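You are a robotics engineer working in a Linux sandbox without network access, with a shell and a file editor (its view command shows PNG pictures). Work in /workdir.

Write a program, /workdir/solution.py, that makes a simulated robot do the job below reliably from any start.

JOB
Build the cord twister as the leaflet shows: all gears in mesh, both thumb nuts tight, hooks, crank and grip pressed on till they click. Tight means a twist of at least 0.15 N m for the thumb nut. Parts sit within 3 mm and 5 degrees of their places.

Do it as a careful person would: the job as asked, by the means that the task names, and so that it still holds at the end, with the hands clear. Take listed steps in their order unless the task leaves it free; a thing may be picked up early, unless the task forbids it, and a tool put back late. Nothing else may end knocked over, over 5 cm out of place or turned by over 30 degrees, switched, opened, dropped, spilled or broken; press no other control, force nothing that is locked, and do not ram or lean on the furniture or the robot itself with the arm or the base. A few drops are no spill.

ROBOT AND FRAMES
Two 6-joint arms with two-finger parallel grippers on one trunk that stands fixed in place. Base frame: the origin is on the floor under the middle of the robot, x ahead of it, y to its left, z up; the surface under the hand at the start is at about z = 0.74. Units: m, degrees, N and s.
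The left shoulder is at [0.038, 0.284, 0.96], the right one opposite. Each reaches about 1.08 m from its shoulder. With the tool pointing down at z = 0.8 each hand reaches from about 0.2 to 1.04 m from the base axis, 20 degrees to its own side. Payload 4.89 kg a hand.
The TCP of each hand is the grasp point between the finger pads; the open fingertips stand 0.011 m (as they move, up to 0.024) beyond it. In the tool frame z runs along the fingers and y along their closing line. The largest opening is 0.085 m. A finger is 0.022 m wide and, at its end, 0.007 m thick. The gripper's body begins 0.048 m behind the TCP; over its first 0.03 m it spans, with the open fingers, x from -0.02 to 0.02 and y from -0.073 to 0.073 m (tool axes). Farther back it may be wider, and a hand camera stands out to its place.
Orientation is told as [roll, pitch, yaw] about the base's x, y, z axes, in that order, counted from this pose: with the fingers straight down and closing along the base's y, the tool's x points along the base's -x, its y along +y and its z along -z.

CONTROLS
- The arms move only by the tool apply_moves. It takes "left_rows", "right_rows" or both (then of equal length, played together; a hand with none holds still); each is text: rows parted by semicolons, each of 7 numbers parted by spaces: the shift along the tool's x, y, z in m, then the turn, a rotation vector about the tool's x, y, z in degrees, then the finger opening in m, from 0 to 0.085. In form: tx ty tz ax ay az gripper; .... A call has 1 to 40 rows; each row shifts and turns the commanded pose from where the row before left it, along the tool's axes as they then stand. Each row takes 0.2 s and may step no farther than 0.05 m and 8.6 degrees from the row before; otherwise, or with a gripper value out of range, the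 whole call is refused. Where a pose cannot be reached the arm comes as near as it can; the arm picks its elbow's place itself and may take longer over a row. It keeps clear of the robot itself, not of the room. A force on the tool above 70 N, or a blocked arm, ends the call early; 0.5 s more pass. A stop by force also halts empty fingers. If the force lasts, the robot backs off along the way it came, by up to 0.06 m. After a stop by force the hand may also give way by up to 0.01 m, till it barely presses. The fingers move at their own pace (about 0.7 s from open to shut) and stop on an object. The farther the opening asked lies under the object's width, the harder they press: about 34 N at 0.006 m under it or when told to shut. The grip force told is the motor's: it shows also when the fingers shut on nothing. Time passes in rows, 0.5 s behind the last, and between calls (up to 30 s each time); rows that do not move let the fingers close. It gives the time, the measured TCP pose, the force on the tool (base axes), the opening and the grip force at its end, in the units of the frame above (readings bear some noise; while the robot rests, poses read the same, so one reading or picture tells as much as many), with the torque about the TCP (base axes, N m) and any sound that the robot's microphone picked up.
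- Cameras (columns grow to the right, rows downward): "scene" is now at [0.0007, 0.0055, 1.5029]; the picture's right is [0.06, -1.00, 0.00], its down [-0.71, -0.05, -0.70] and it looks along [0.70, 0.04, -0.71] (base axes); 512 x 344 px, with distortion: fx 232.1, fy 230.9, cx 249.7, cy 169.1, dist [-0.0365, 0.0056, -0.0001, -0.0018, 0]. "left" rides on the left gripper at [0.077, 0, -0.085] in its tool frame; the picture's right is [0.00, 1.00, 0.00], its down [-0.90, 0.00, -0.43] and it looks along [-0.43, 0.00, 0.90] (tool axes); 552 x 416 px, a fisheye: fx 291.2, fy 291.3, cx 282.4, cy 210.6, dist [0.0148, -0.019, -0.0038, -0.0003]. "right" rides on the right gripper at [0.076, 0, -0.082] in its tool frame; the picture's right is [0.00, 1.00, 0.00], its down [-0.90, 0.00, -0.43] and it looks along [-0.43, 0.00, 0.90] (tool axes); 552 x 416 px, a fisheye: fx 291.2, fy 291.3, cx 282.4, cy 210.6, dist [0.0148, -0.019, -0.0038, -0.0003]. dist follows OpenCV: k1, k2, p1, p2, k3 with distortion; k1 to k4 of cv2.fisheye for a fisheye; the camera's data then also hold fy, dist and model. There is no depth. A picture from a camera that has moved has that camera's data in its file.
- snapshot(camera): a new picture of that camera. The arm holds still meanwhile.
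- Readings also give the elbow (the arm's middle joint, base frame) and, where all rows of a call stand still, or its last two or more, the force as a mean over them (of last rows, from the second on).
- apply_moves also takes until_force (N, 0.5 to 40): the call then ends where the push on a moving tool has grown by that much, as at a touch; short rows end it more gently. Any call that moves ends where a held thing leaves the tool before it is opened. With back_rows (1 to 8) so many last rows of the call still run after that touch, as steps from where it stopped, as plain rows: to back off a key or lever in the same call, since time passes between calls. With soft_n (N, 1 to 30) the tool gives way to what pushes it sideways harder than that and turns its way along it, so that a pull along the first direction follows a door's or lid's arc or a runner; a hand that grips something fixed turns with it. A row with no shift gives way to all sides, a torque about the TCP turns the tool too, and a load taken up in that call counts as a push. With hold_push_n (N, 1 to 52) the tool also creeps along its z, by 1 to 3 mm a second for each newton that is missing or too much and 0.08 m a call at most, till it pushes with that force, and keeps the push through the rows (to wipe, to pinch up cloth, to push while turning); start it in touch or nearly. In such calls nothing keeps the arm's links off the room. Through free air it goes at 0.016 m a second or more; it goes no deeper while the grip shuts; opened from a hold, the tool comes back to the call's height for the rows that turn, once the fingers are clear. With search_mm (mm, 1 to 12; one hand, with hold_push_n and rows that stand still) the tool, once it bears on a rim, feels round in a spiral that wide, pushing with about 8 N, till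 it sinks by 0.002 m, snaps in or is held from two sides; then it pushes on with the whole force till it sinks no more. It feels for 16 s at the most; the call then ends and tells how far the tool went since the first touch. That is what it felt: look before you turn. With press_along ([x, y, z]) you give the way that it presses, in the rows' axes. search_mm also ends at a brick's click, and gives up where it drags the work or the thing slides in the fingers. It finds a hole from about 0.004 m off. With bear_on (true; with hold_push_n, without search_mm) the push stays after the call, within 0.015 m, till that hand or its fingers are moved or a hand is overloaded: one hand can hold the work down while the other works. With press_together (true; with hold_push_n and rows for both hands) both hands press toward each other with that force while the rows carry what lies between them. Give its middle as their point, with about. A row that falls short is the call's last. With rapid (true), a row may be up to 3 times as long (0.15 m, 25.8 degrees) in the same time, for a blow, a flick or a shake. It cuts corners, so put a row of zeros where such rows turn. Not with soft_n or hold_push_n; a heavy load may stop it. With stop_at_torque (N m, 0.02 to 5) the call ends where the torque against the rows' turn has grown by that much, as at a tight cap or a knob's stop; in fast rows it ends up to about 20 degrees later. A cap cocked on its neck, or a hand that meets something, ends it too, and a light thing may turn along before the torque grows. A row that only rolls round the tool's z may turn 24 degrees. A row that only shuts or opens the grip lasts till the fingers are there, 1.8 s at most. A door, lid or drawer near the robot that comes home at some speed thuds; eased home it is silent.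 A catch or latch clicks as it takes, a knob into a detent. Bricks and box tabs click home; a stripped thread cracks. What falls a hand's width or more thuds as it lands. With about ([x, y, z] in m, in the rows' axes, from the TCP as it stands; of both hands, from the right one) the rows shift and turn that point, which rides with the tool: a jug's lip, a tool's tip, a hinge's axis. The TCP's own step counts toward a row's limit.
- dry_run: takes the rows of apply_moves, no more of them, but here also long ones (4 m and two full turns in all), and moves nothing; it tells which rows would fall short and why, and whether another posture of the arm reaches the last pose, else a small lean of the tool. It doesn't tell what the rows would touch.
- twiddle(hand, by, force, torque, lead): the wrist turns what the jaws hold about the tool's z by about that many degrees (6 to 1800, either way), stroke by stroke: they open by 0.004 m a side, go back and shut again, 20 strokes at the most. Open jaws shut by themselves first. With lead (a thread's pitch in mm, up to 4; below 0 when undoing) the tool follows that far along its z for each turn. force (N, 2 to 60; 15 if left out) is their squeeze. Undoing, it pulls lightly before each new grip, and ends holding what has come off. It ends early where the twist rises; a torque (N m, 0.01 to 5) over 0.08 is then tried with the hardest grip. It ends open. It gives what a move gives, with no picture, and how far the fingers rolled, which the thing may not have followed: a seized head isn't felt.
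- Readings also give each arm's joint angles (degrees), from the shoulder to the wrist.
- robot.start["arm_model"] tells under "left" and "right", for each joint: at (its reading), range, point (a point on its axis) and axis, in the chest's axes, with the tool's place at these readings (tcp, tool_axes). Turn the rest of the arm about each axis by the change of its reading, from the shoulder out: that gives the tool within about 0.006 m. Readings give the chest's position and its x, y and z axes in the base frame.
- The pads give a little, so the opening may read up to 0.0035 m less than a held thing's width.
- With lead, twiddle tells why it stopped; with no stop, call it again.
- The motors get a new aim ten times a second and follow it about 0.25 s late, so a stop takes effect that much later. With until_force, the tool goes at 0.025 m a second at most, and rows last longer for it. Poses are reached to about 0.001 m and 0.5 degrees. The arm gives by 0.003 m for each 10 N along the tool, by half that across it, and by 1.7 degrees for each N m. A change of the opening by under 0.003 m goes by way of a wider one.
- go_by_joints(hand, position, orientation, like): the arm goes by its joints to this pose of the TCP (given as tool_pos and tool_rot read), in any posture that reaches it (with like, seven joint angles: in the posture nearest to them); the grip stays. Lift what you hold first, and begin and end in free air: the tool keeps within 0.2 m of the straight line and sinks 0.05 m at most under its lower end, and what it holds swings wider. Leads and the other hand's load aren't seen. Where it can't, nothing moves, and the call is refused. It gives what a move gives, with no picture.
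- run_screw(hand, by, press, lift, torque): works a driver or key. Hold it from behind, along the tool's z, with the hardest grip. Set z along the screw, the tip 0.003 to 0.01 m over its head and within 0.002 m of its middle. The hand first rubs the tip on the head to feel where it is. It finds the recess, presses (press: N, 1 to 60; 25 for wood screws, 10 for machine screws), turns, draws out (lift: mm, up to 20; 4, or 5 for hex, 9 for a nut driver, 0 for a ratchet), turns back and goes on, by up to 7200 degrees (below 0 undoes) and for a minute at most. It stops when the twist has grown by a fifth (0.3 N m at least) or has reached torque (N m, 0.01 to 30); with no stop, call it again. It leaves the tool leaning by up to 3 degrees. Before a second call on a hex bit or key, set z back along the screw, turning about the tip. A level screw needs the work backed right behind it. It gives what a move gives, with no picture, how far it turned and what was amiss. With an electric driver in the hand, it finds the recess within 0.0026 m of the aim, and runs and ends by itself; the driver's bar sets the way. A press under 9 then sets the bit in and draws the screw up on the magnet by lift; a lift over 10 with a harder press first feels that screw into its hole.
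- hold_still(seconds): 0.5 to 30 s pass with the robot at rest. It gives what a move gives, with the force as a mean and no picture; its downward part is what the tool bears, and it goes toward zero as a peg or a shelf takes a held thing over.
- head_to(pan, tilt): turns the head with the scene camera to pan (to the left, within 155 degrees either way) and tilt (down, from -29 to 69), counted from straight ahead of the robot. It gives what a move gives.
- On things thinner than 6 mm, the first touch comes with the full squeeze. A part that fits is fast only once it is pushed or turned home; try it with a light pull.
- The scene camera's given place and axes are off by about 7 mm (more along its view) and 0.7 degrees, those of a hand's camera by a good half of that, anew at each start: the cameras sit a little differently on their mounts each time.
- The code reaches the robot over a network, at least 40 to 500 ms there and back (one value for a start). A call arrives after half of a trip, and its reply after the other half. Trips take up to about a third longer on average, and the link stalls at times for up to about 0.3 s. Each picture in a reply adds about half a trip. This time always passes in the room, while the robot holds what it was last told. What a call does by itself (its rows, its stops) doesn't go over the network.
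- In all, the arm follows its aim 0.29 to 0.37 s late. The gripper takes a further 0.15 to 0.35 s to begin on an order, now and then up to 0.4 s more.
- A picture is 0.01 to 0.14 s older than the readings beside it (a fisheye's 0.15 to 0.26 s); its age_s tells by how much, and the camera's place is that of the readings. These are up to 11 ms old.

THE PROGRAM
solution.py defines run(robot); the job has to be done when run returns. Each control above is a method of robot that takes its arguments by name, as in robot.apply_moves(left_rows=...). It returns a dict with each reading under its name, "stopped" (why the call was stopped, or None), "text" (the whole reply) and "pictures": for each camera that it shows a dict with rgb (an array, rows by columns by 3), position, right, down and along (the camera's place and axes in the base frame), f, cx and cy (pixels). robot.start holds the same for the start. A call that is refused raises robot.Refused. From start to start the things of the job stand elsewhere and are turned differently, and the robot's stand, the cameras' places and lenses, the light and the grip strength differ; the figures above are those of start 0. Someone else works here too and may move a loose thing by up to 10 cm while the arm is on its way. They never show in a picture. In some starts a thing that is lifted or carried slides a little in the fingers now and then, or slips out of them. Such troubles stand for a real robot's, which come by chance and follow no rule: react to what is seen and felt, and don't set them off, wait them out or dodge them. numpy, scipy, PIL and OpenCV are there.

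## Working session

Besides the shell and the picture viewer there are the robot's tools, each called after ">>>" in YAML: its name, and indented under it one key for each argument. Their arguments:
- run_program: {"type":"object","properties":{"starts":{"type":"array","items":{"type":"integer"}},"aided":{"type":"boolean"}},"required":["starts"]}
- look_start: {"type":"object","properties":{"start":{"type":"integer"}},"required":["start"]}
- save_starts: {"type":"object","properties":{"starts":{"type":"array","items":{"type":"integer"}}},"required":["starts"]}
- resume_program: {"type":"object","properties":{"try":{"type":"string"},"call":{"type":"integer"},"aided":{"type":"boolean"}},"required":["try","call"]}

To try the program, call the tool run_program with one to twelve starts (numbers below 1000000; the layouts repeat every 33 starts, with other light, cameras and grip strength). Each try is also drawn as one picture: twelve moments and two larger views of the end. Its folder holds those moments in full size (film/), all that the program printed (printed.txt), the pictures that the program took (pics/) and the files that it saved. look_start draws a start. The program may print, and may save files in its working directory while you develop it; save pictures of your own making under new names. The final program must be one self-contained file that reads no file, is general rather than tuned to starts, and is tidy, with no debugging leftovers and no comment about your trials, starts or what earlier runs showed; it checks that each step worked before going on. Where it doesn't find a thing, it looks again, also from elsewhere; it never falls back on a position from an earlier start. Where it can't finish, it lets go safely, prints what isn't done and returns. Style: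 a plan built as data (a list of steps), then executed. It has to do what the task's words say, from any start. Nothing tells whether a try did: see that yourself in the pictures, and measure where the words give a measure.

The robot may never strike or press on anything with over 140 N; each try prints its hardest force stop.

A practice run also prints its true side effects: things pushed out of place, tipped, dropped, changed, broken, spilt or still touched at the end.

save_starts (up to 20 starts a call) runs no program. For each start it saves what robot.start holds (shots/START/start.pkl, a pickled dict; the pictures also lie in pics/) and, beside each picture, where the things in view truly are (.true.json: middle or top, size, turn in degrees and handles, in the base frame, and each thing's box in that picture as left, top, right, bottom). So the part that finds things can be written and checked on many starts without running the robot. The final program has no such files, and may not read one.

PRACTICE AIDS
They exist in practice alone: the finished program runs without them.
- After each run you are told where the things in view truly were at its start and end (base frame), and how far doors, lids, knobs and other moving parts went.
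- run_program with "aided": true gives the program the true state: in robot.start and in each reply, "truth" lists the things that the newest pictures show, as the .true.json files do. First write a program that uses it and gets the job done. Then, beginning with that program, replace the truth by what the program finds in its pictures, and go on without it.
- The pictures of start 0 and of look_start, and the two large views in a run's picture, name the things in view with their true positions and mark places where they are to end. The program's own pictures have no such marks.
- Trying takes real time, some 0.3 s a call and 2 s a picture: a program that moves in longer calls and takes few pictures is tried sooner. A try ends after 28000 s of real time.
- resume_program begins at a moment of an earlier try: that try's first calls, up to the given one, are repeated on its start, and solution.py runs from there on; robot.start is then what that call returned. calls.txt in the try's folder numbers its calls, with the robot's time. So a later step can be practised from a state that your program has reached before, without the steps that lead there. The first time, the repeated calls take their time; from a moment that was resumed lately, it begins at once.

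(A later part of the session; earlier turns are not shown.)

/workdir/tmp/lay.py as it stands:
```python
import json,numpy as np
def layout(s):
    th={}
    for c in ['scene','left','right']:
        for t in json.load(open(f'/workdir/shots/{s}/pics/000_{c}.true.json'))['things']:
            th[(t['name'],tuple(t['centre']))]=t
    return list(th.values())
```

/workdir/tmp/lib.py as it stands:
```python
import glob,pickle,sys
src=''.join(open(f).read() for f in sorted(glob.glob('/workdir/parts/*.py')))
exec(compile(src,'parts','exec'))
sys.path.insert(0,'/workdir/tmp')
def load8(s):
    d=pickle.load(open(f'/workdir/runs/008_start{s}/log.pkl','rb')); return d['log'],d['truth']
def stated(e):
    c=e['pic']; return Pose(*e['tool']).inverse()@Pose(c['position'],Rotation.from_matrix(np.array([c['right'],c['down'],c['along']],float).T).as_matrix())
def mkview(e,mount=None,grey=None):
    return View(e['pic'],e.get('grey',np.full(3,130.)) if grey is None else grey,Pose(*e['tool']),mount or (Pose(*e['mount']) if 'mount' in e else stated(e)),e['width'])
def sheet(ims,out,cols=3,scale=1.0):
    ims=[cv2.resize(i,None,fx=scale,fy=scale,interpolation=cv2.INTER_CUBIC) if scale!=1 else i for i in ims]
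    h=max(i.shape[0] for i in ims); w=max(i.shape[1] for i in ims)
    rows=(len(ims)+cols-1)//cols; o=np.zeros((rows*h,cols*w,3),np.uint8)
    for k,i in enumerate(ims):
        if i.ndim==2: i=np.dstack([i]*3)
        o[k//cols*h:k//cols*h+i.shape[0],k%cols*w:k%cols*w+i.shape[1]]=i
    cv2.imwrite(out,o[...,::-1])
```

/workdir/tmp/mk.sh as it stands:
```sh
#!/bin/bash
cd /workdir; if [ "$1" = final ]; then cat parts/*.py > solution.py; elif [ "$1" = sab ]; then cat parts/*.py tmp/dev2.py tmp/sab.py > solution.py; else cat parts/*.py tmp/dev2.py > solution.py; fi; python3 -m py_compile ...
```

```bash
cd /workdir; cat parts/50_bench.py
```

```text
# ------------------------------------------------------------------ what stands where, and how to get at it

TAKE_GAP, LEAVE_GAP = 14 * MM, 8 * MM
CRAMPED = -10.0
LEANS = range(0, 41, 4)
TURNING_LEANS = (-55, -47, -38, -25, -12, 0, 12, 22, 30, 38)
PAD_SPOTS = list(itertools.product((-7.5, -4, 0, 4, 7.5), (2.5, 5, 8)))


class Trouble(Exception):
    """Something went otherwise than planned. `stale` tells that things may no longer be where they were seen."""

    def __init__(self, text, stale=True):
        super().__init__(text)
        self.stale = stale


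@dataclass(eq=False)
class Hold:
    """A way for an arm to hold a thing. `in_hand` and `as_taken` are the thing's pose in the tool's axes."""
    arm: Arm
    thing: Thing
    grasp: Grasp
    yaw: float
    lean: float
    merit: float = 0.0
    in_hand: Pose = None
    as_taken: Pose = None
    turning = False

    def tool(self):
        """The tool's pose for taking the thing. Leaning fingers take it near their lower corner."""
        kind, pose = self.thing.kind, self.thing.pose
        axes = tool_axes(self.yaw + (pose.yaw if self.grasp.yaws else 0), self.lean)
        touch = np.array([7 * MM * min(1, self.lean / 20), 0, finger_length(self.grasp.width)])
        height = kind.tip_height + (11 * MM - touch[0]) * math.sin(math.radians(self.lean))
        return Pose(pose((self.grasp.spot[0] * MM, self.grasp.spot[1] * MM, height)) - axes @ touch, axes)

    def note_grip(self):
        """The closing fingers have pushed the thing to the middle between them."""
        in_hand = self.arm.tool.inverse() @ self.thing.pose
        off_middle = in_hand(np.array([*self.grasp.spot, 0]) * MM)[1]
        self.in_hand = self.as_taken = in_hand.shifted((0, -off_middle, 0))

    def tool_to_place(self, pose):
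        return pose @ self.in_hand.inverse()

    def turned_to(self, point, yaw):
        """The held thing's upright pose at a point, when the tool has this yaw."""
        return Pose.flat(*point, yaw - tool_yaw(self.in_hand.inverse().R))


@dataclass(eq=False)
class TurningHold(Hold):
    """A hold on a fallen part, which the hand turns by changing its lean. Here `in_hand` is an upright frame at the
    level where the part, or else a finger, comes down on the table."""
    taking: Pose = None
    turning = True

    def tool(self):
        return self.taking

    def note_grip(self):
        pass


def closing_ways(thing, grasp):
    """The tool's yaws at which level fingers meet a grasp, each with the thing's pose once they have squared it."""
    pose = thing.pose
    if grasp.yaws:
        lines = [pose.R @ turn((0, 0, yaw))[:, 1] for yaw in grasp.yaws]
    else:
        lines = [turn((0, 0, bearing(pose.R[:, 2]) + yaw))[:, 1] for yaw in range(0, 360, 30)]
        lines = [line for line in lines if abs(line @ pose.R[:, 2]) < 0.12]
    for line in lines:
        if abs(line[2]) < 0.6:
            yaw, spot = bearing(line) - 90, np.array([*grasp.spot, np.mean(grasp.band)]) * MM
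            R = turn(turn((0, 0, yaw))[:, 0] * -math.degrees(math.asin(line[2]))) @ pose.R
            yield yaw, Pose(pose(spot) - R @ spot, R)


def turning_ways(thing, grasp):
    """Tool poses that take a fallen thing, each with the frame that it is set down by and a merit. That is the
    higher the nearer to upright the thing ends, the less it drops and the deeper it lies between the pads."""
    shell, width = thing.kind.shell(), grasp.width
    floor = thing.shell()[:, 2].min()
    for (yaw, pose), lean in itertools.product(closing_ways(thing, grasp), TURNING_LEANS):
        tilt = math.degrees(math.atan2(-pose.R[:, 2] @ turn((0, 0, yaw))[:, 0], pose.R[2, 2]))
        last_lean = np.clip(lean - tilt, TURNING_LEANS[0], TURNING_LEANS[-1])
        axes, last_axes = tool_axes(yaw, lean), tool_axes(yaw, last_lean)
        below_origin = (shell @ (last_axes @ axes.T @ pose.R)[2]).min()
        for level, (x, depth) in itertools.product(grasp.band, PAD_SPOTS):
            tool = Pose(pose(np.array([*grasp.spot, level]) * MM) - axes @ (x * MM, 0, finger_length(width) - depth * MM), axes)
            if fingertip_level(tool, width) > floor + 1.2 * MM:
                turned = Pose(tool.p, last_axes)
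                end = turned @ tool.inverse() @ pose
                drop = max(0.0, end.p[2] + below_origin + MM - fingertip_level(turned, width))
                frame = Pose.flat(*end(thing.kind.middle * (0, 0, 1))[:2], end.p[2] + below_origin - drop, end.yaw)
                merit = (0.8 * min(depth, 11 - abs(x), 0.2 * width / MM) - 0.2 * abs(tilt + last_lean - lean)
                         - 0.8 * drop / MM - 0.02 * (abs(lean) + abs(last_lean)))
                yield merit, tool, turned.inverse() @ frame, yaw, lean


def ease(arm, tool, room):
    """How good a pose of the tool is, by the room round the hand and the wrist's twist."""
    return min(room, 10 * MM) / MM + 10 * min(room / MM - 2, 0) - 0.006 * abs(arm.twist(tool))


class Bench:
    """The table with the base, the parts fitted to it (by step, in its axes), the loose parts that stand upright
    and those that may have fallen. `odds` tells for each cell how likely a lost part is to be there, and `stretch`
    is the range of y in which the kit lay at first, where the table surely is."""

    def __init__(self, arms):
        self.arms = arms
        self.table = self.stretch = self.base = self.rest = None
        self.loose, self.fallen, self.fitted = [], [], {}
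        self.odds = np.ones(GRID.shape[:2])
        self.failed_grasps = []

    def steps_left(self):
        return [step for step in PLAN if step not in self.fitted]

    def place(self, step):
        return self.base.pose @ self.fitted[step]

    def seat(self, step):
        if step.finish == "click" and step.mate in self.fitted:
            spot = np.subtract((*step.spot, step.level), (*step.mate.spot, step.mate.level))
            return self.place(step.mate) @ Pose(spot * MM)
        return self.base.pose @ Pose(np.array([*step.spot, step.level]) * MM)

    def things(self):
        fitted = [Thing(step.kind, self.place(step)) for step in self.fitted]
        return [thing for thing in (self.base, self.rest, *fitted, *self.loose, *self.fallen) if thing]

    def missing(self, kind):
        """How many parts of a kind are still needed but not found."""
        return sum(step.kind is kind for step in self.steps_left()) - sum(part.kind is kind for part in self.loose + self.fallen)

    def lookalikes(self, kind):
        """Solids that contain the known things which could be taken for a part of this kind."""
        return [solid for thing in self.things() for solid in thing.bulk()
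                if thing.kind.tint == kind.tint and kind is not PLATE or (kind, thing.kind) == (SPACER, PLATE)]

    def forget(self, thing):
        for things in (self.loose, self.fallen):
            things[:] = [other for other in things if other is not thing]

    def lost_near(self, *points):
        self.odds = 1 / (1 + (np.minimum(depth_in(footprint(np.array(points), 0)), 0) / 0.1) ** 2)

    def note_part(self, kind, pose):
        """Counts a part that was looked at closely among the upright or the fallen ones."""
        levels = [z for z in (TABLE, TABLE + REST_HEIGHT * (kind is PLATE)) if abs(pose.p[2] - z) < 2.5 * MM]
        if levels and pose.tilt < (1.5 if kind is PLATE else 4):
            self.loose.append(Thing(kind, Pose.flat(*pose.p[:2], levels[0], pose.yaw)))
        else:
            self.fallen.append(Thing(kind, pose))

    def obstacles(self, near, without=None):
        points = np.vstack([thing.shell() for thing in self.things() if not (without and thing.same_as(without))])
        return np.vstack([points[np.linalg.norm(points - near, axis=1) < 0.25], near - UP])

    def bulk(self, without=None):
        """Solids that contain the fitted parts."""
        return [solid for step in self.fitted if step is not without for solid in Thing(step.kind, self.place(step)).bulk()]

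    def sight_of_base(self, arm, tool):
        """How well (0 to 1) a picture from this pose of the tool would fix the base's place."""
        as_seen = arm.view.tool @ tool.inverse()
        return min(1.0, base_sides_seen(arm.view, as_seen @ self.base.pose).min() / 60)

    def lookout(self, arm, tool):
        """A pose at carrying height, as near above this one as a good view of the base allows."""
        poses = [arm.drawn_in(tool.at_level(self.carry_level()).shifted(back * tool.R[:, 0] * (1, 1, 0)), 0.004)
                 for back in np.arange(0, 0.12, 0.02)]
        return max(poses, key=lambda pose: self.sight_of_base(arm, pose))

    def carry_level(self):
        """The TCP's height at which a carried part clears everything."""
        return max([TABLE + 0.053] + [thing.top() for thing in self.things()]) + 0.048

    def upright_parts(self, views):
        """The loose parts that pictures of the whole table show."""
        kinds, parts = [step.kind for step in self.steps_left()], []
        free = ~footprint(self.base.shell(), 4 * MM)
        if PLATE in kinds:
            pose, quality = find_large(views, PLATE, (TABLE + REST_HEIGHT, TABLE), free & footprint(GRID[self.table], 0))
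            if quality > FOUND:
                parts.append(Thing(PLATE, pose))
                free &= ~footprint(pose(PLATE_BLOCKS[0]), 4 * MM)
                if not self.rest and pose.p[2] > TABLE + REST_HEIGHT / 2:
                    self.rest = Thing(PLATE_REST, pose.at_level(TABLE))
        wanted = {kind: kinds.count(kind) for kind in kinds if kind is not PLATE}
        return parts + find_small(views, wanted, TABLE, free & (depth_in(self.table) > -6 * MM))

    def setback(self, tool):
        """What a pose of the tool loses in merit for being like ones at which a grasp has failed."""
        return 8 * sum(gap(failed.p, tool.p) < 8 * MM and np.trace(failed.R.T @ tool.R) > 2.85 for failed in self.failed_grasps)

    def holds(self, thing, grasps, leans):
        """The ways to take a thing, each with the least lean that reaches it."""
        points = self.obstacles(thing.pose.p, thing)
        for arm in self.arms:
            for grasp in grasps:
                for yaw in grasp.yaws or arm.yaws_at(thing.pose.p):
                    ways = (Hold(arm, thing, grasp, yaw, lean) for lean in leans)
                    hold = next((way for way in ways if arm.reaches(way.tool())), None)
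                    if hold:
                        room = clearance(hold.tool(), grasp.width, grasp.width + TAKE_GAP, points)
                        hold.merit = (ease(arm, hold.tool(), room) - self.setback(hold.tool())
                                      - 0.2 * hold.lean - 3 * (grasp is not grasps[0]))
                        hold.in_hand = hold.tool().inverse() @ thing.pose
                        yield hold

    def turning_holds(self, thing):
        """The best ways to take a fallen part so that it can be set down upright, or nearer to that."""
        others, shell, best = self.obstacles(thing.pose.p, thing), thing.shell(), -math.inf
        ways = [(grasp, *way) for grasp in thing.kind.grasps + thing.kind.rim_grasps for way in turning_ways(thing, grasp)]
        for grasp, merit, tool, in_hand, yaw, lean in sorted(ways, key=lambda way: -way[1]):
            arms = [arm for arm in self.arms if merit + 10 > best and arm.reaches(tool)]
            if arms:
                points = np.vstack([others, shell[np.abs((shell - tool.p) @ tool.R[:, 1]) > grasp.width / 2 + 3 * MM]])
                room = min(clearance(tool.raised(z), grasp.width, grasp.width + TAKE_GAP, points) for z in (0, 0.01, 0.02))
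                for arm in arms:
                    worth = merit + ease(arm, tool, room) - self.setback(tool) - 3 * (grasp is not thing.kind.grasps[0])
                    best = max(best, worth)
                    yield TurningHold(arm, thing, grasp, yaw, lean, worth, in_hand, taking=tool)

    def direct_holds(self, step, thing):
        """The upright holds with which a thing can go straight to its seat."""
        for hold in self.holds(thing, thing.kind.grasps[:1], [0]):
            tool = hold.tool_to_place(self.seat(step))
            if hold.arm.reaches(tool) if hold.grasp.yaws else hold.arm.covers(tool.p):
                yield hold

    def choose(self, step, busy):
        """The best hold on a part for a step, and whether it takes the part straight to its seat."""
        parts = [thing for thing in self.loose if thing.kind is step.kind]
        worth = lambda hold: hold.merit + (hold.arm is busy) - 5 * gap(hold.thing.pose.p, self.seat(step).p)
        direct = [hold for part in parts for hold in self.direct_holds(step, part)]
        if direct and max(hold.merit for hold in direct) > CRAMPED:
            return max(direct, key=worth), True
        others = [hold for part in parts for hold in self.holds(part, step.kind.grasps, LEANS)]
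        if not others:
            raise Trouble(f"no {step.kind.name} is seen within reach")
        best = max(others + direct, key=lambda hold: worth(hold) + 5 * (hold in direct))
        if best.merit < CRAMPED:
            best = max([best, *self.turning_holds(best.thing)], key=lambda hold: hold.merit)
        return best, best in direct

    def placings(self, hold, point, yaws, opening):
        """The held thing's upright poses at a point, for those of the tool's yaws that reach, each with its merit."""
        points = self.obstacles(point)
        for yaw in yaws:
            pose = hold.turned_to(point, yaw)
            tool = hold.tool_to_place(pose)
            if hold.arm.reaches(tool):
                yield pose, ease(hold.arm, tool, clearance(tool, hold.grasp.width, opening, points))

    def fitting_yaw(self, step, hold):
        """The tool's yaw at the seat: the fingers have room, and the camera sees the mate and the base."""
        seat = self.seat(step)
        if hold.grasp.yaws:
            return tool_yaw(hold.tool_to_place(seat).R)

        def worth(option):
            tool = hold.tool_to_place(option[0])
            to_mate = self.place(step.mate).p - seat.p if step.mate else -tool.R[:, 0]
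            facing = math.cos(math.radians(bearing(tool.R[:, 0]) - bearing(to_mate)))
            return option[1] + 3 * facing + 2 * self.sight_of_base(hold.arm, tool.raised((step.entry + 10) * MM))

        options = list(self.placings(hold, seat.p, hold.arm.yaws_at(seat.p), hold.grasp.width + LEAVE_GAP))
        if not options:
            raise Trouble(f"the seat of the {step.kind.name} is out of reach", stale=False)
        return tool_yaw(hold.tool_to_place(max(options, key=worth)[0]).R)

    def goal(self, step, hold, yaw, offset=0.0):
        """The tool's pose with the held part on its seat. A gear is turned into mesh, and then by `offset` teeth."""
        seat, period = self.seat(step), step.kind.period
        pose = seat if hold.grasp.yaws else hold.turned_to(seat.p, yaw)
        if step.mate and period:
            mate = self.place(step.mate)
            line = bearing(seat.p - mate.p)
            in_mesh = line + 180 - period * (0.5 - offset - (line - mate.yaw) / step.mate.kind.period)
            pose = pose @ Pose.flat(0, 0, 0, wrap(in_mesh - pose.yaw, period))
        return hold.tool_to_place(pose)

    def free_place(self, hold, step=None, keep_out=False):
        """A pose on the table for the held thing, if possible one from which it can go straight to a step's seat."""
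        kind, arm = hold.thing.kind, hold.arm
        taken = np.any([footprint(thing.shell(), 0) for thing in self.things()], 0) | keep_out
        room = depth_in(self.table & ~taken)
        spots = on_plane(GRID[::5, ::5].reshape(-1, 2), TABLE)
        spots = spots[arm.covers(spots, 0.02) & (room[cells(spots)] > 0.01) & (np.searchsorted(self.stretch, spots[:, 1]) == 1)]
        aim = self.seat(step).p if step else arm.tool.p
        takers = [other for other in self.arms if step and other.covers(aim)] or [arm]
        spare, enough = (0.15, 0.07) if hold.turning else (0.02, 0.04)
        handy = np.any([other.covers(spots, spare) for other in takers], 0)
        turns = np.arange(0, 360, 15) if hold.grasp.yaws else [0]
        rim = kind.shell()[cv2.convexHull(kind.shell()[:, :2].astype(np.float32), returnPoints=False)[:, 0]]
        rim = np.vstack([rim * share for share in (0, 0.33, 0.67, 1)])
        margin = np.array([room[cells(spots[:, None] + Pose.flat(0, 0, 0, yaw)(rim))].min(1) for yaw in turns])
        worth = np.minimum(margin, enough) - 0.05 * np.linalg.norm(spots - aim, axis=1) + 0.1 * handy - (margin < 5 * MM)
        fallback = None
        for k in np.argsort(-worth, axis=None)[:400]:
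            which, spot = np.unravel_index(k, worth.shape)
            turned = hold.tool_to_place(Pose.flat(*spots[spot], turns[which]))
            yaws = [tool_yaw(turned.R)] if hold.grasp.yaws else arm.yaws_at(spots[spot])[::2]
            options = self.placings(hold, spots[spot], yaws, hold.grasp.width + LEAVE_GAP)
            pose, merit = max(options, key=lambda option: option[1], default=(None, -99))
            if merit > 2 and margin[which, spot] >= 5 * MM:
                fallback = fallback or pose
                if not step or any(way.merit > 2 for way in self.direct_holds(step, Thing(kind, pose))):
                    return pose
        if not fallback:
            raise Trouble(f"there is no free place for the {kind.name}")
        return fallback

    def lane(self, shift):
        """The cells that the base sweeps when it is shifted."""
        return footprint(np.vstack([self.base.shell(), self.base.shell() + shift]), 12 * MM)

    def dragging_holds(self, shift):
        """The ways to slide the base: by two of its pins or by a fitted part, the nearer to its middle the better."""
        for thing in [self.base] + [Thing(step.kind, self.place(step)) for step in self.fitted if step.finish == "rest"]:
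            for hold in self.holds(thing, thing.kind.grasps, LEANS):
                hold.merit -= 0.1 * gap(hold.tool().p, self.base.pose.p) / MM
                if hold.arm.reaches(hold.tool().shifted(shift)):
                    yield hold

    def in_lane(self, lane):
        return [thing for thing in (self.rest, *self.loose) if thing and lane[cells(thing.shell())].any()]

    def needed_shift(self):
        """None if all the seats are in reach; else the shift of the base that brings them there at the least effort."""
        steps = self.steps_left()
        seats = np.array([self.seat(step).p for step in steps])
        if np.any([arm.covers(seats, (1.5 if self.fitted else 8) * MM) for arm in self.arms], 0).all():
            return None
        shifts = on_plane(np.stack(np.meshgrid(*[np.arange(-0.2, 0.2, 0.01)] * 2), -1).reshape(-1, 2), 0)
        covered = np.array([arm.covers(seats + shifts[:, None], 14 * MM) for arm in self.arms])
        effort = np.linalg.norm(shifts, axis=1)
        for part in self.loose:
            its_seats = covered[:, :, [step.kind is part.kind for step in steps]]
            takers = np.array([arm.covers(part.pose.p) for arm in self.arms])
            effort += 0.008 * (1 - its_seats[takers].any(0).mean(1))
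        on_table = depth_in(self.table)[cells(self.base.shell()[::10] + shifts[:, None])].min(1) > 0
        options = []
        for k in sorted(np.flatnonzero(covered.any(0).all(1) & on_table), key=effort.__getitem__)[:150]:
            in_the_way = self.in_lane(self.lane(shifts[k]))
            if self.rest not in in_the_way:
                options.append((effort[k] + sum(0.1 if t.kind is PLATE else 0.02 for t in in_the_way), k))
        if not options:
            raise Trouble("the base cannot be brought within reach")
        return shifts[min(options)[1]]
```

```bash
cd /workdir; cat parts/60_build.py
```

```text
# ------------------------------------------------------------------ the work

SURVEY_POINTS = [(0.68, 0.46, 0), (0.86, 0.46, 15), (0.86, 0.15, 15), (0.68, 0.15, 0)]
CALIBRATION_VIEWS = [(-110, 0, 0.2), (-45, 25, 0.2), (0, 0, 0.17), (45, -10, 0.24), (110, 10, 0.2)]
CLOSE_VIEWS = [(-120, 14, 0.2), (-40, 14, 0.2), (40, 14, 0.2), (120, 14, 0.2)]
HOVER = 0.05
SEATED = 3 * MM
TRIES = 10


class Builder:
    """Does the steps, one arm at a time, while the other waits at its side."""

    def __init__(self, robot):
        self.robot = robot
        self.arms = [Arm(robot, "left"), Arm(robot, "right")]
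        self.bench = Bench(self.arms)
        self.busy, self.load, self.done = self.arms[0], None, []
        self.surveys, self.calibrated, self.stale = 0, False, True

    # ---- moving

    def go(self, *legs, **options):
        """Moves the busy arm. Returns whether it got to the end; a part that has left the hand is trouble."""
        arrived = self.busy.move(*legs, **options)
        if self.load and abs(self.load.arm.width - self.load.grasp.width) > 5 * MM:
            lost, self.load = self.load, None
            self.bench.lost_near(lost.thing.pose.p, lost.arm.tool.p)
            raise Trouble(f"the {lost.thing.kind.name} slipped from the fingers")
        return arrived

    def travel(self, arm, goal, opening=None):
        """Up, across and down to the goal."""
        if arm is not self.busy:
            self.park()
            self.busy = arm
        level = self.bench.carry_level() + 0.03 * bool(self.load and self.load.turning)
        start, end = (pose.at_level(max(pose.p[2], level)) for pose in (arm.aim, goal))
        rise = [Leg(start, step=0.02, rest=1)] if arm.aim.p[2] < level - 2 * MM else []
        sink = [Leg(end), Leg(goal, step=0.015)] if goal.p[2] < level - 2 * MM else []
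        if not self.go(*rise, Leg(end, opening), *sink):
            raise Trouble(f"the {arm.hand} arm was stopped on its way")
        arm.set_aim(goal)

    def park(self):
        self.travel(self.busy, Pose((0.55, 0.5 * self.busy.side, TABLE + 0.26), TOOL_DOWN))

    # ---- looking

    def arms_in_turn(self):
        return sorted(self.arms, key=lambda arm: arm is not self.busy)

    def look_from(self, arm, poses):
        """A picture from each of the poses, or from as near to it as the arm gets at a safe height."""
        views = []
        for pose in poses:
            pose = arm.drawn_in(pose.at_level(max(pose.p[2], self.bench.carry_level())))
            if views:
                self.go(Leg(pose, rest=2))
            else:
                self.travel(arm, pose, None if self.load and self.load.arm is arm else WIDE)
            views.append(arm.look())
        return views

    def look_round(self, arm, point, stations):
        """Pictures of a point from several sides. Each station is the tool's twist, its lean and the distance."""
        poses = []
        for yaw, lean, distance in stations:
            axes = tool_axes(arm.azimuth(Pose(point, TOOL_DOWN)) + yaw, lean)
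            poses.append(Pose(point - axes @ (arm.mount.p + distance * np.array([-0.25, 0, 0.968])), axes))
        return self.look_from(arm, poses)

    def survey(self):
        """Looks over the whole table with both hands, each time from other points, and notes where things are."""
        bench, views, first = self.bench, {}, not self.calibrated
        yaw, shift = ((0, 0), (25, 0.03), (-25, -0.03))[self.surveys % 3]
        if not self.surveys:
            self.park()
            self.busy = self.arms[1]
        self.surveys += 1
        for arm in self.arms_in_turn():
            views[arm] = self.look_from(arm, [Pose((x + shift, arm.side * y - 0.04, TABLE + 0.26),
                                                   tool_axes(arm.side * yaw, lean)) for x, y, lean in SURVEY_POINTS])
        every = [view for arm in views for view in views[arm]]
        pose, quality = find_large(every, BASE, [TABLE + SHEET_HEIGHT], footprint(GRID[table_top(every)], 0))
        if quality < 0.4:
            raise Trouble("the base is not seen")
        if first:
            pose = self.calibrate_cameras(pose)
            for arm in views:
                for view in views[arm]:
                    view.remount(arm.mount)
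        else:
            pose = min(pose, pose @ Pose.flat(0, 0, 0, 180), key=lambda p: abs(wrap(p.yaw - bench.base.pose.yaw)))
        bench.base = Thing(BASE, pose)
        top = table_top(every)
        bench.table = top | footprint(bench.base.shell(), 0.02) & footprint(GRID[top], 0)
        parts = bench.upright_parts(every)
        if first:
            bench.stretch = np.sort([thing.pose.p[1] for thing in (bench.base, *parts)])[[0, -1]]
        bench.loose = [part for part in parts if first or any(part.same_as(known) for known in bench.loose)]
        bench.fallen = [part for part in parts if part not in bench.loose]
        if not self.load:
            for kind in dict.fromkeys(step.kind for step in bench.steps_left()):
                self.search(kind, every)
            self.stale = False

    def calibrate_cameras(self, base):
        """Finds how each camera sits on its hand, from pictures of the base. Returns the base's pose."""
        every = []
        for arm in self.arms_in_turn():
            views = self.look_round(arm, base.p, CALIBRATION_VIEWS)
            mount, base, quality = calibrate(views, base)
            if quality < FOUND:
                raise Trouble("the pictures of the base do not agree")
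            arm.mount = mount
            every += views
        self.calibrated = True
        return facing_pins(every, base)

    def search(self, kind, views):
        """Looks closely at the parts that have turned up in new places, then for those still missing."""
        bench, unsure = self.bench, []
        for part in [part for part in bench.fallen if part.kind is kind]:
            bench.forget(part)
            if not self.inspect(kind, part.pose):
                unsure.append(part)
        if bench.missing(kind):
            views = [view.without(bench.lookalikes(kind)) for view in views]
            for place in likely_places(views, kind, bench.odds * (depth_in(bench.table) > -6 * MM)):
                if bench.missing(kind):
                    self.inspect(kind, place)
        bench.loose += unsure[:bench.missing(kind)]

    def inspect(self, kind, near):
        """Finds out from all sides whether a part of this kind is near a place, and how it lies."""
        bench, swing = self.bench, 20 * (self.surveys % 3 - 1)
        arm = min(self.arms, key=lambda arm: gap(arm.shoulder, near.p) - 0.05 * (arm is self.busy))
        views = self.look_round(arm, near.p, [(yaw + swing, lean, distance) for yaw, lean, distance in CLOSE_VIEWS])
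        floor = TABLE + SHEET_HEIGHT * (depth_in(footprint(bench.base.shell(), 0))[cells(near.p)] > 0.03)
        pose, quality = pose_in_space([view.without(bench.lookalikes(kind)) for view in views], kind, near, floor)
        bench.odds[footprint(near.p[None], 0.025)] *= 0.5
        if quality > FOUND:
            bench.note_part(kind, pose)
        return quality > FOUND

    def see_base(self, view, behind=()):
        """Corrects the base's pose, in the directions that the picture shows."""
        base, behind = self.bench.base, self.bench.bulk() + list(behind)
        freedom = np.diag([0, 0, 0, 0, 0, 2.0])
        freedom[:2, :2] = base.pose.R[:2, :2] * 3.0 * (base_sides_seen(view, base.pose, behind) >= 25)
        pose, quality = refine([view], BASE, base.pose, freedom, (6, 4, 3, 2), behind)
        if quality < FOUND:
            raise Trouble("the base is not where it was")
        base.pose = pose

    def see_load(self, view):
        """Notes how the part sits in the fingers. Returns the solids that it hides the table with."""
        hold, kind = self.load, self.load.thing.kind
        axes, expected, behind = view.tool.R, view.tool @ hold.as_taken, self.bench.lookalikes(kind)

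        def fit(guess, drop, tilt):
            freedom = np.zeros((6, 5))
            freedom[:3, :3] = np.c_[3 * axes[:, 0], 0.5 * axes[:, 1], drop * UP]
            freedom[3:, 3:] = np.c_[tilt * axes[:, 1], 3 * bool(kind.period) * UP]
            return refine([view], kind, guess, freedom, (4, 3, 2, 2), behind)

        pose, quality = fit(expected, *((1.0, 2.0) if kind is PLATE else (0.05, 0.3)))
        if quality < 0.7 or np.linalg.norm(pose.p - expected.p) > 1.5 * MM:
            middle = view.tool((0, 0, finger_length(view.width)))
            across = np.cross(axes[:, 1], middle - view.eye.p)
            slides = np.outer(np.arange(-10, 10.1, 0.5) * MM, across / np.linalg.norm(across))
            guesses = [Pose(expected.p, turn(tilt * axes[:, 1]) @ expected.R)
                       for tilt in (range(-30, 31, 10) if kind is CRANK else [0])]
            fits = [fit(best_match(view, kind, guess, middle, slides, behind), 2.0, 5.0) for guess in guesses]
            slid, slid_quality = max(fits, key=lambda option: option[1] - 0.004 * option[0].tilt)
            turned = kind.period and np.linalg.norm(turn_vector(slid.R @ expected.R.T)) > 5
            if slid_quality > max(0.7, quality - 0.05) and (turned or np.linalg.norm(slid.p - expected.p) > 1.5 * MM):
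                pose, quality = slid, slid_quality
        if quality > 0.5:
            hold.in_hand = view.tool.inverse() @ pose
        return Thing(kind, view.tool @ hold.in_hand).bulk()

    def see_on_pin(self, view, kind, guess, heights=(0,), behind=()):
        """Fits a part that sits on its pin, turned a little from the guess, at one of the heights above it."""
        guess = best_match(view, kind, guess, guess.p + UP * kind.height / 2, np.outer(heights, UP), behind)
        freedom = np.diag([0.3, 0.3, 2.0 if len(heights) > 1 else 0, 0, 0, 4.0 * bool(kind.period)])
        return refine([view], kind, guess, freedom, (3, 2), behind)

    def note_fitted(self, step, pose):
        self.bench.fitted[step] = self.bench.base.pose.inverse() @ Pose.flat(*self.bench.seat(step).p, pose.yaw)

    def note_unfitted(self, step):
        self.bench.lost_near(self.bench.seat(step).p)
        del self.bench.fitted[step]

    # ---- taking and leaving

    def sight(self, hold):
        """Corrects the place of the thing that the hand hovers over."""
        thing, kind = hold.thing, hold.thing.kind
        pose, quality = locate(hold.arm.look(), kind.on_table or kind, thing.pose, 10 * MM, None if kind.solids else [0])
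        if quality < FOUND:
            self.bench.forget(thing)
            self.bench.lost_near(thing.pose.p)
            raise Trouble(f"the {kind.name} is not where it was")
        moved, thing.pose = gap(pose.p, thing.pose.p), pose
        if moved > 6 * MM or hold.arm.spare_reach(hold.tool().at_level(HIGHEST_WORK)) < 0:
            raise Trouble(f"the {kind.name} has shifted", stale=False)

    def take(self, hold):
        arm, thing, width = hold.arm, hold.thing, hold.grasp.width
        clear = thing.top() + 4 * MM - fingertip_level(hold.tool(), width)
        self.travel(arm, hold.tool().raised(max(clear, HOVER - thing.kind.tip_height)), width + TAKE_GAP)
        if not hold.turning:
            self.sight(hold)
        tool = hold.tool()
        down = self.go(Leg(tool, step=SLOW, rest=1), until_force=6) or arm.tool.p[2] < tool.p[2] + 2 * MM
        if down:
            self.go(Leg(arm.aim, 0.0, rest=2))
        self.bench.forget(thing)
        if not down or abs(arm.width - width) > 3.5 * MM:
            self.bench.failed_grasps.append(tool)
            self.go(Leg(arm.aim, width + TAKE_GAP, rest=2))
            raise Trouble(f"the fingers did not get {'a hold on' if down else 'down to'} the {thing.kind.name}")
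        hold.note_grip()
        self.load = hold

    def let_go(self):
        """Takes the push off the part and opens the fingers. Returns where the part was left."""
        arm, hold = self.busy, self.load
        pose = arm.tool @ hold.in_hand
        self.load = None
        self.go(Leg(arm.aim.at_level(max(arm.aim.p[2], arm.tool.p[2]))))
        self.go(Leg(arm.aim, hold.grasp.width + LEAVE_GAP, rest=2))
        return Pose.flat(*pose.p, pose.yaw)

    def lift_off(self, height):
        self.go(Leg(self.busy.aim.raised(0.012), step=0.006), Leg(self.busy.aim.raised(height), step=0.015, rest=2))

    def set_down(self, step=None, keep_out=False):
        hold, arm = self.load, self.load.arm
        tool = hold.tool_to_place(self.bench.free_place(hold, step, keep_out))
        self.travel(arm, tool.raised(0.04))
        self.go(Leg(tool.raised(5 * MM), step=SLOW), Leg(tool.raised(-6 * MM), step=CREEP), until_force=4)
        if arm.tool.p[2] > tool.p[2] + 12 * MM:
            raise Trouble(f"the place for the {hold.thing.kind.name} is not free")
        part = Thing(hold.thing.kind, self.let_go().at_level(TABLE))
        self.lift_off(0.03)
        if not hold.turning:
            self.bench.loose.append(part)
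        elif not self.inspect(part.kind, part.pose):
            self.bench.lost_near(part.pose.p)
            raise Trouble(f"the {part.kind.name} did not stay where it was set down")

    def stand_up_fallen(self):
        """Takes the fallen parts and sets them down again, till they stand upright on the table."""
        for _ in range(8):
            if not self.bench.fallen:
                return
            part = self.bench.fallen[0]
            self.take(self.best(self.bench.turning_holds(part), part))
            self.set_down()
        raise Trouble("a fallen part does not stay upright")

    # ---- the steps

    def bring_base_within_reach(self):
        """If a seat is too far for both arms, clears a lane and slides the base along it."""
        bench = self.bench
        shift = bench.needed_shift()
        if shift is None:
            return
        lane = bench.lane(shift)
        for part in bench.in_lane(lane):
            self.take(self.best(bench.holds(part, part.kind.grasps, LEANS), part))
            self.set_down(keep_out=lane)
        hold = self.best(bench.dragging_holds(shift), bench.base)
        self.take(hold)
        try:
            self.go(Leg(self.busy.aim.shifted(shift), step=SLOW, rest=2), until_force=25)
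        finally:
            if self.load:
                bench.base.pose = bench.base.pose.shifted((self.let_go().p - hold.thing.pose.p) * (1, 1, 0))
        self.lift_off(HOVER)
        self.see_base(self.busy.look())

    @staticmethod
    def best(holds, thing):
        hold = max(holds, key=lambda hold: hold.merit, default=None)
        if not hold:
            raise Trouble(f"the {thing.kind.name} is out of reach")
        return hold

    def fetch(self, step):
        """Gets a part into a hand that reaches its seat, if need be by way of a place on the table."""
        for _ in range(4):
            hold, direct = self.bench.choose(step, self.busy)
            self.take(hold)
            if direct:
                return
            self.set_down(step)
        raise Trouble(f"the {step.kind.name} cannot be brought to its seat")

    def line_up(self, step, yaw, offset):
        """Looks at the part in the hand, the base and the mate. Returns the tool's pose with the part seated."""
        view = self.busy.look()
        hidden = self.see_load(view)
        self.see_base(view, hidden)
        if step.mate:
            pose, quality = self.see_on_pin(view, step.mate.kind, self.bench.place(step.mate),
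                                            behind=hidden + self.bench.bulk(step.mate) * (step.finish == "click"))
            if quality > 0.5:
                self.note_fitted(step.mate, pose)
        goal = self.bench.goal(step, self.load, yaw, offset)
        if goal.tilt < 170:
            raise Trouble(f"the {step.kind.name} has tipped in the fingers", stale=False)
        return goal

    def press(self, force, **options):
        arm = self.busy
        self.go(Leg(arm.aim, rest=4), hold_push_n=force, **options)
        arm.aim = arm.tool

    def lower(self, step, goal):
        """Lowers the part onto its pin, feeling for the hole if it stops on top. Returns whether it went home."""
        arm, entry = self.busy, step.entry * MM
        home = THREAD_START if step.finish == "screw" else 0.0
        left = lambda: arm.tool.p[2] - goal.p[2] - home
        arm.snapped = False
        self.go(Leg(goal.raised(entry + 5 * MM), step=SLOW, rest=2))
        self.go(Leg(goal.raised(home - 3 * MM), step=CREEP, rest=1), until_force=9)
        if left() > SEATED and not arm.snapped:
            self.press(10, search_mm=3)
        if step.finish != "click":
            return left() < SEATED
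        for force in (13, 18):
            if not arm.snapped and left() < SEATED + MM:
                self.press(force)
        return arm.snapped or left() < SEATED and self.holds_against_a_pull()

    def holds_against_a_pull(self):
        start = self.busy.aim
        fast = not self.go(Leg(start.raised(7 * MM), step=MM), until_force=4)
        if fast:
            self.go(Leg(start, step=CREEP), until_force=9)
        return fast

    def insert(self, step):
        arm, bench = self.busy, self.bench
        yaw = bench.fitting_yaw(step, self.load)
        for offset in (0, 0, 0.2, -0.2):
            self.travel(arm, bench.lookout(arm, bench.goal(step, self.load, yaw, offset)))
            self.travel(arm, self.line_up(step, yaw, offset).raised((step.entry + 10) * MM))
            if self.lower(step, self.line_up(step, yaw, offset)):
                return
            self.go(Leg(arm.aim.raised(10 * MM), step=SLOW))
        raise Trouble(f"the {step.kind.name} does not go onto its seat")

    def tighten(self, step):
        """Turns the nut that rests on its stud down till it takes the torque."""
        arm, yaw = self.busy, tool_yaw(self.busy.aim.R)
        for _ in range(6):
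            arm.set_aim(Pose(self.bench.seat(step).p + UP * (5.5 * MM + finger_length(2 * NUT.radius)), tool_axes(yaw)))
            arm.note(self.robot.twiddle(hand=arm.hand, by=1800, force=15, torque=NUT_TORQUE, lead=THREAD_PITCH))
            stop, arm.aim, arm.opening = arm.reply["stopped"] or "", arm.tool, arm.width
            yaw = tool_yaw(arm.tool.R)
            if "torque asked" in stop:
                return
            if "nothing" in stop:
                self.note_unfitted(step)
                break
            self.see_base(arm.look())
        raise Trouble("the thumb nut does not get tight")

    def looks_seated(self, step, view):
        heights = [0.0] if step.kind is PLATE else np.arange(-2, step.entry + 2, 1.0) * MM
        pose, quality = self.see_on_pin(view, step.kind, self.bench.place(step), heights)
        seated = quality > 0.5 and pose.p[2] < self.bench.seat(step).p[2] + SEATED
        if seated:
            self.note_fitted(step, pose)
        return seated

    def check_seated(self, step):
        """Looks at the part after the hand has left it, in doubt from all sides. A click is proof enough."""
        view = self.busy.look()
        self.see_base(view)
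        if self.looks_seated(step, view) or step.finish == "click":
            return
        if not any(self.looks_seated(step, view) for view in self.look_round(self.busy, self.bench.seat(step).p, CLOSE_VIEWS)):
            if step.finish == "rest":
                self.note_unfitted(step)
            raise Trouble(f"the {step.kind.name} does not sit on its seat")

    def come_back(self, step):
        """Brings open fingers round a part that is on its seat already."""
        part = Thing(step.kind, self.bench.place(step))
        hold = self.best(self.bench.holds(part, step.kind.grasps[:1], [0]), part)
        self.travel(hold.arm, hold.tool().raised(HOVER), hold.grasp.width + LEAVE_GAP)
        self.see_base(hold.arm.look())
        part.pose = self.bench.place(step)
        self.go(Leg(hold.tool().raised(3 * MM), step=SLOW), until_force=6)

    def fit(self, step):
        if step in self.bench.fitted:
            self.come_back(step)
        else:
            self.bring_base_within_reach()
            self.fetch(step)
            self.insert(step)
            self.note_fitted(step, self.let_go())
        if step.finish == "screw":
            self.tighten(step)
        self.lift_off(0.045)
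        self.check_seated(step)
        self.done.append(step)

    def put_away(self):
        if self.load:
            self.set_down()

    def carry_out(self, step):
        """Does a step. After trouble it frees the hand, looks again and starts the step anew."""
        for attempt in range(TRIES):
            try:
                if self.load and self.stale and attempt % 2 == 0:
                    self.survey()
                self.put_away()
                if self.stale:
                    self.survey()
                self.stand_up_fallen()
                self.fit(step)
                return True
            except (Trouble, self.robot.Refused) as trouble:
                print(f"{step.kind.name}: {trouble}")
                self.stale |= getattr(trouble, "stale", True)
        return False

    def lay_down_here(self):
        if self.load:
            self.go(Leg(self.busy.aim.at_level(TABLE), step=SLOW), until_force=4)
            self.let_go()

    def withdraw(self):
        """Frees the hand, on a free place if it can, and takes the arm away from the work."""
        for action in (self.put_away, self.lay_down_here, self.park):
            try:
                action()
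            except (Trouble, self.robot.Refused) as trouble:
                print(trouble)


def run(robot):
    builder = Builder(robot)
    for step in PLAN:
        if not builder.carry_out(step):
            break
    builder.withdraw()
    missing = [step.kind.name for step in PLAN if step not in builder.done]
    print("Not fitted: " + ", ".join(missing) if missing else "The cord twister is built.")
```

```bash
cd /workdir; cp -r parts tmp/parts_017b; tmp/mk.sh; cd tmp; export OMP_NUM_THREADS=1; (timeout 500 python3 mock.py 3 14 > m0.txt 2>&1 &) ; timeout 500 python3 mock.py 7 11 > m1.txt 2>&1; sleep 20; tail -n 8 m0.txt m1.txt | cut -c1-200
```

```text
1902 solution.py
==> m0.txt <==
The cord twister is built.
== 3: on 17 picks 23 shots 97 calls 430 sim 1183 base moved [-0.04  0.  ] cpu 55 []
The cord twister is built.
== 14: on 17 picks 21 shots 94 calls 413 sim 1135 base moved [0. 0.] cpu 54 []

==> m1.txt <==
The cord twister is built.
== 7: on 17 picks 17 shots 90 calls 361 sim 1034 base moved [0. 0.] cpu 50 []
The cord twister is built.
== 11: on 17 picks 19 shots 92 calls 383 sim 1084 base moved [0. 0.] cpu 55 []
```

```bash
cd /workdir; cat parts/*.py > tmp/final_check.py; awk 'length > 125 {print FILENAME": "FNR": "length}' parts/*.py | wc -l; awk 'length > 120' parts/*.py | wc -l; python3 -m pyflakes tmp/final_check.py 2>&1 | head; python3 -m pycodestyle --version 2>&1 | head -1; cat tmp/dev2.py | head -80
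```

```text
9
21
python3.13: No module named pyflakes
python3.13: No module named pycodestyle


# ---- dev harness
import pickle, traceback
np.set_printoptions(precision=1,suppress=True,linewidth=200)
LOG=open('log.txt','w',buffering=1)
def mm(v): return np.round(np.array(v)*1000,1)
class Spy:
    def __init__(s,r): s.r=r; s.start=r.start; s.Refused=r.Refused; s.n=0; s.t=0; s.truth=None; s.f=open('texts.txt','w',buffering=1)
    def __getattr__(s,name):
        f=getattr(s.r,name)
        def call(**k):
            s.n+=1
            try: rep=f(**k)
            except s.Refused as e:
                say('REFUSED',name,str(e)[:200]); raise
            s.t=rep.get('time_s',s.t)
            if name!='snapshot':
                left='left_rows' in k or k.get('hand')=='left'
                s.f.write('#%d %s %s\n%s\n\n'%(s.n,name,{a:(b if not a.endswith('rows') else b.count(';')+1) for a,b in k.items() if a!='like'},'\n'.join(l for l in rep['text'].split('\n') if not any(w in l for w in ('joint','elbow','chest','head pan')) and not l.startswith('right_' if left else 'left_'))))
                h='left' if left else 'right'
                odd=[l[:110] for l in rep['text'].split('\n') if l and not l.startswith(('left','right','time','chest','head pan','truth')) and 'changed by as much' not in l]
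                if odd: say('   >',odd,np.array(rep[h+'_force']),mm(rep[h+'_width']))
            else: s.pic=rep['pictures'][k['camera']]; s.truth=rep.get('truth')
            return rep
        return call
SPY=None; BLD=None
def say(*a): print('%4d %4.0f'%(SPY.n,SPY.t),*a,file=LOG)
def pk(p): return None if p is None else (p.p,p.R)
_look=Arm.look
def look(self):
    v=_look(self); b=BLD; import sys
    e=dict(tag=next(n for n in (sys._getframe(k).f_code.co_name for k in (1,2,3,4)) if n not in ('look_from','look_round','g')),hand=self.hand,pic=self.robot.pic,tool=pk(self.tool),aim=pk(self.aim),width=self.width,mount=pk(self.mount),grey=self.grey,truth=self.robot.truth,call=self.robot.n,
           base=b.bench.base and pk(b.bench.base.pose),load=b.load and (b.load.thing.kind.name,pk(b.load.as_taken),pk(b.load.in_hand)),fitted={PLAN.index(k):pk(p) for k,p in b.bench.fitted.items()},step=len(b.done),loose=[(t.kind.name,pk(t.pose)) for t in b.bench.loose])
    pickle.dump(e,open('v%03d.pkl'%self.robot.n,'wb'))
    return v
Arm.look=look
import sys
_refine=refine
def refine(view,kind,guess,*a,**k):
    pose,q=_refine(view,kind,guess,*a,**k); who=sys._getframe(1).f_code.co_name
    if who in ('see_base','fit','see_on_pin'):
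        d=(pose.p-guess.p)@(view[0].tool.R if who=='fit' else np.eye(3))
        say('   ',{'fit':'inhand'}.get(who,who),kind.name,mm(d),'yaw %.1f tilt %.1f q %.2f'%(wrap(pose.yaw-guess.yaw),pose.tilt,q))
    return pose,q
_locate=locate
def locate(view,kind,guess,*a,**k):
    pose,q=_locate(view,kind,guess,*a,**k)
    if sys._getframe(1).f_code.co_name=='sight': say('    sight',kind.name,mm(pose.p-guess.p),'q %.2f'%q)
    return pose,q
_calibrate=calibrate
def calibrate(*a):
    r=_calibrate(*a); say('cal',mm(r[0].p),mm(r[1].p),'%.1f q %.2f'%(r[1].yaw,r[2])); return r
def wrapm(name,before=None,after=None):
    f=getattr(Builder,name)
    def g(self,*a,**k):
        if before: say(*before(self,*a))
        try: r=f(self,*a,**k)
        except Trouble as t:
            if not getattr(t,'said',0): say('TROUBLE',t); t.said=1
            raise
        if after: say(*after(self,r,*a))
        return r
    setattr(Builder,name,g)
wrapm('fit',lambda b,s:('STEP',PLAN.index(s),s.kind.name))
wrapm('survey',None,lambda b,r:('SURVEY',len(b.bench.loose),[(t.kind.name[-5:],int(t.pose.p[0]*1000),int(t.pose.p[1]*1000)) for t in b.bench.loose]))
wrapm('take',lambda b,h:(' take',h.arm.hand,h.thing.kind.name,mm(h.thing.pose.p),'twist %.0f lean %d merit %.1f'%(h.arm.twist(h.tool()),h.lean,h.merit)),lambda b,r,h:('    held',mm(h.in_hand.p),mm(h.arm.width),h.arm.reply[h.arm.hand+'_grasp_force']))
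wrapm('let_go',None,lambda b,r:(' let go',mm(r.p),'lean %.0f twist %.0f'%(180-b.busy.tool.tilt,b.busy.twist(b.busy.tool))))
wrapm('lower',None,lambda b,r,s,g:(' lower',r,mm(b.busy.tool.p-g.p),'twist %.0f'%b.busy.twist(g)))
wrapm('looks_seated',None,lambda b,r,*a:(' seated',r))
wrapm('press',lambda b,f:('    press',f))
_pis=pose_in_space
def pose_in_space(views,kind,near,floor):
    pose,q=_pis(views,kind,near,floor); mid=pose((0,0,kind.height/2)) if kind is not CRANK else pose((.0106,0,.01))
    t=min((t for t in SPY.truth or [] if t['name']==kind.name),key=lambda t:gap(t['centre'],mid),default=None)
    say('  INSPECT',kind.name,mm(near.p),'-> q %.2f tilt %.0f z %.0f'%(q,pose.tilt,pose(kind.shell())[:,2].min()*1000-740),t and ('TRUE tilt',t['tilt'],'err',mm(mid-t['centre'])))
    return pose,q
_run=run
def run(robot):
    global SPY
```

```bash
cd /workdir; awk 'length > 120 {print FILENAME":"FNR": "$0}' parts/*.py; cat tmp/ed.py; python3 - <<'E'
import ast,re,collections
src=open('/workdir/tmp/final_check.py').read()
t=ast.parse(src)
names=collections.Counter()
defs=[]
for n in ast.walk(t):
    if isinstance(n,ast.Name) and isinstance(n.ctx,ast.Load): names[n.id]+=1
    elif isinstance(n,ast.Attribute) and isinstance(n.ctx,ast.Load): names[n.attr]+=1
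for n in ast.walk(t):
    if isinstance(n,(ast.FunctionDef,ast.ClassDef)): defs.append(n.name)
    elif isinstance(n,ast.Name) and isinstance(n.ctx,ast.Store): defs.append(n.id)
    elif isinstance(n,ast.Attribute) and isinstance(n.ctx,ast.Store): defs.append(n.attr)
    elif isinstance(n,ast.alias): defs.append(n.asname or n.name)
print('unused',sorted({d for d in defs if not names[d] and not d.startswith('__')}))
for f in ast.walk(t):
    if isinstance(f,ast.FunctionDef):
        loads={n.id for n in ast.walk(f) if isinstance(n,ast.Name) and isinstance(n.ctx,ast.Load)}
        stores={n.id for n in ast.walk(f) if isinstance(n,ast.Name) and isinstance(n.ctx,ast.Store)}|{a.arg for a in f.args.args}
        u=stores-loads-{'_','self'}
        if u: print(f.name,u)
E
```

```text
parts/15_parts.py:39:              (side * math.cos(a), side * math.sin(a), 0)) for a in np.radians(np.linspace(*span, count, endpoint=False))]
parts/20_camera.py:145:         k = np.clip(k + (change[row, k + 1] > change[row, k]) - (change[row, k - 1] > change[row, k]), 1, len(steps) - 2)
parts/37_fallen.py:51:     shades = lambda view, *profile: sample(view.tint("dark"), view.project(pose(drum(*profile))).reshape(len(profile), -1, 2))
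parts/37_fallen.py:54:     facing = [view for view in views if pose.R[:, 2] @ (pose.p - view.eye.p) > 0.25 * np.linalg.norm(pose.p - view.eye.p)]
parts/37_fallen.py:74:     on_sheet = [locate(view, kind, near.at_level(TABLE + SHEET_HEIGHT), 16 * MM)[0] for view in views] if kind is HOOK else []
parts/37_fallen.py:77:     for looks, tilts, count, freedom in ((kind.on_table or kind, [0], 2, UPRIGHT), (kind, range(0, 181, 18), 8, ANY_WAY)):
parts/40_arm.py:101:                                         turn((0, 0, yaws[0] + share * (yaws[1] - yaws[0]))) @ turn(share * swing) @ leans[0]),
parts/40_arm.py:114:                 rows.append(("%.6f %.6f %.6f %.4f %.4f %.4f %.4f" % (*step.p, *turn_vector(step.R), self.opening), pose))
parts/40_arm.py:131:         return min(poses, key=lambda pose: np.linalg.norm(pose.p - self.tool.p) + 0.03 * np.linalg.norm(pose.R - self.tool.R))
parts/50_bench.py:95:             tool = Pose(pose(np.array([*grasp.spot, level]) * MM) - axes @ (x * MM, 0, finger_length(width) - depth * MM), axes)
parts/50_bench.py:141:         return sum(step.kind is kind for step in self.steps_left()) - sum(part.kind is kind for part in self.loose + self.fallen)
parts/50_bench.py:169:         return [solid for step in self.fitted if step is not without for solid in Thing(step.kind, self.place(step)).bulk()]
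parts/50_bench.py:191:             pose, quality = find_large(views, PLATE, (TABLE + REST_HEIGHT, TABLE), free & footprint(GRID[self.table], 0))
parts/50_bench.py:202:         return 8 * sum(gap(failed.p, tool.p) < 8 * MM and np.trace(failed.R.T @ tool.R) > 2.85 for failed in self.failed_grasps)
parts/50_bench.py:222:         ways = [(grasp, *way) for grasp in thing.kind.grasps + thing.kind.rim_grasps for way in turning_ways(thing, grasp)]
parts/50_bench.py:227:                 room = min(clearance(tool.raised(z), grasp.width, grasp.width + TAKE_GAP, points) for z in (0, 0.01, 0.02))
parts/50_bench.py:298:         spots = spots[arm.covers(spots, 0.02) & (room[cells(spots)] > 0.01) & (np.searchsorted(self.stretch, spots[:, 1]) == 1)]
parts/50_bench.py:307:         worth = np.minimum(margin, enough) - 0.05 * np.linalg.norm(spots - aim, axis=1) + 0.1 * handy - (margin < 5 * MM)
parts/50_bench.py:329:         for thing in [self.base] + [Thing(step.kind, self.place(step)) for step in self.fitted if step.finish == "rest"]:
parts/60_build.py:204:         pose, quality = locate(hold.arm.look(), kind.on_table or kind, thing.pose, 10 * MM, None if kind.solids else [0])
parts/60_build.py:392:         if not any(self.looks_seated(step, view) for view in self.look_round(self.busy, self.bench.seat(step).p, CLOSE_VIEWS)):
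import glob
def sub(f,a,b):
    f=glob.glob('/workdir/parts/'+f+'*')[0] if not f.startswith('/') else f
    s=open(f).read(); assert s.count(a)==1,(f,a,s.count(a)); open(f,'w').write(s.replace(a,b))
unused ['_', 'least_squares']
```

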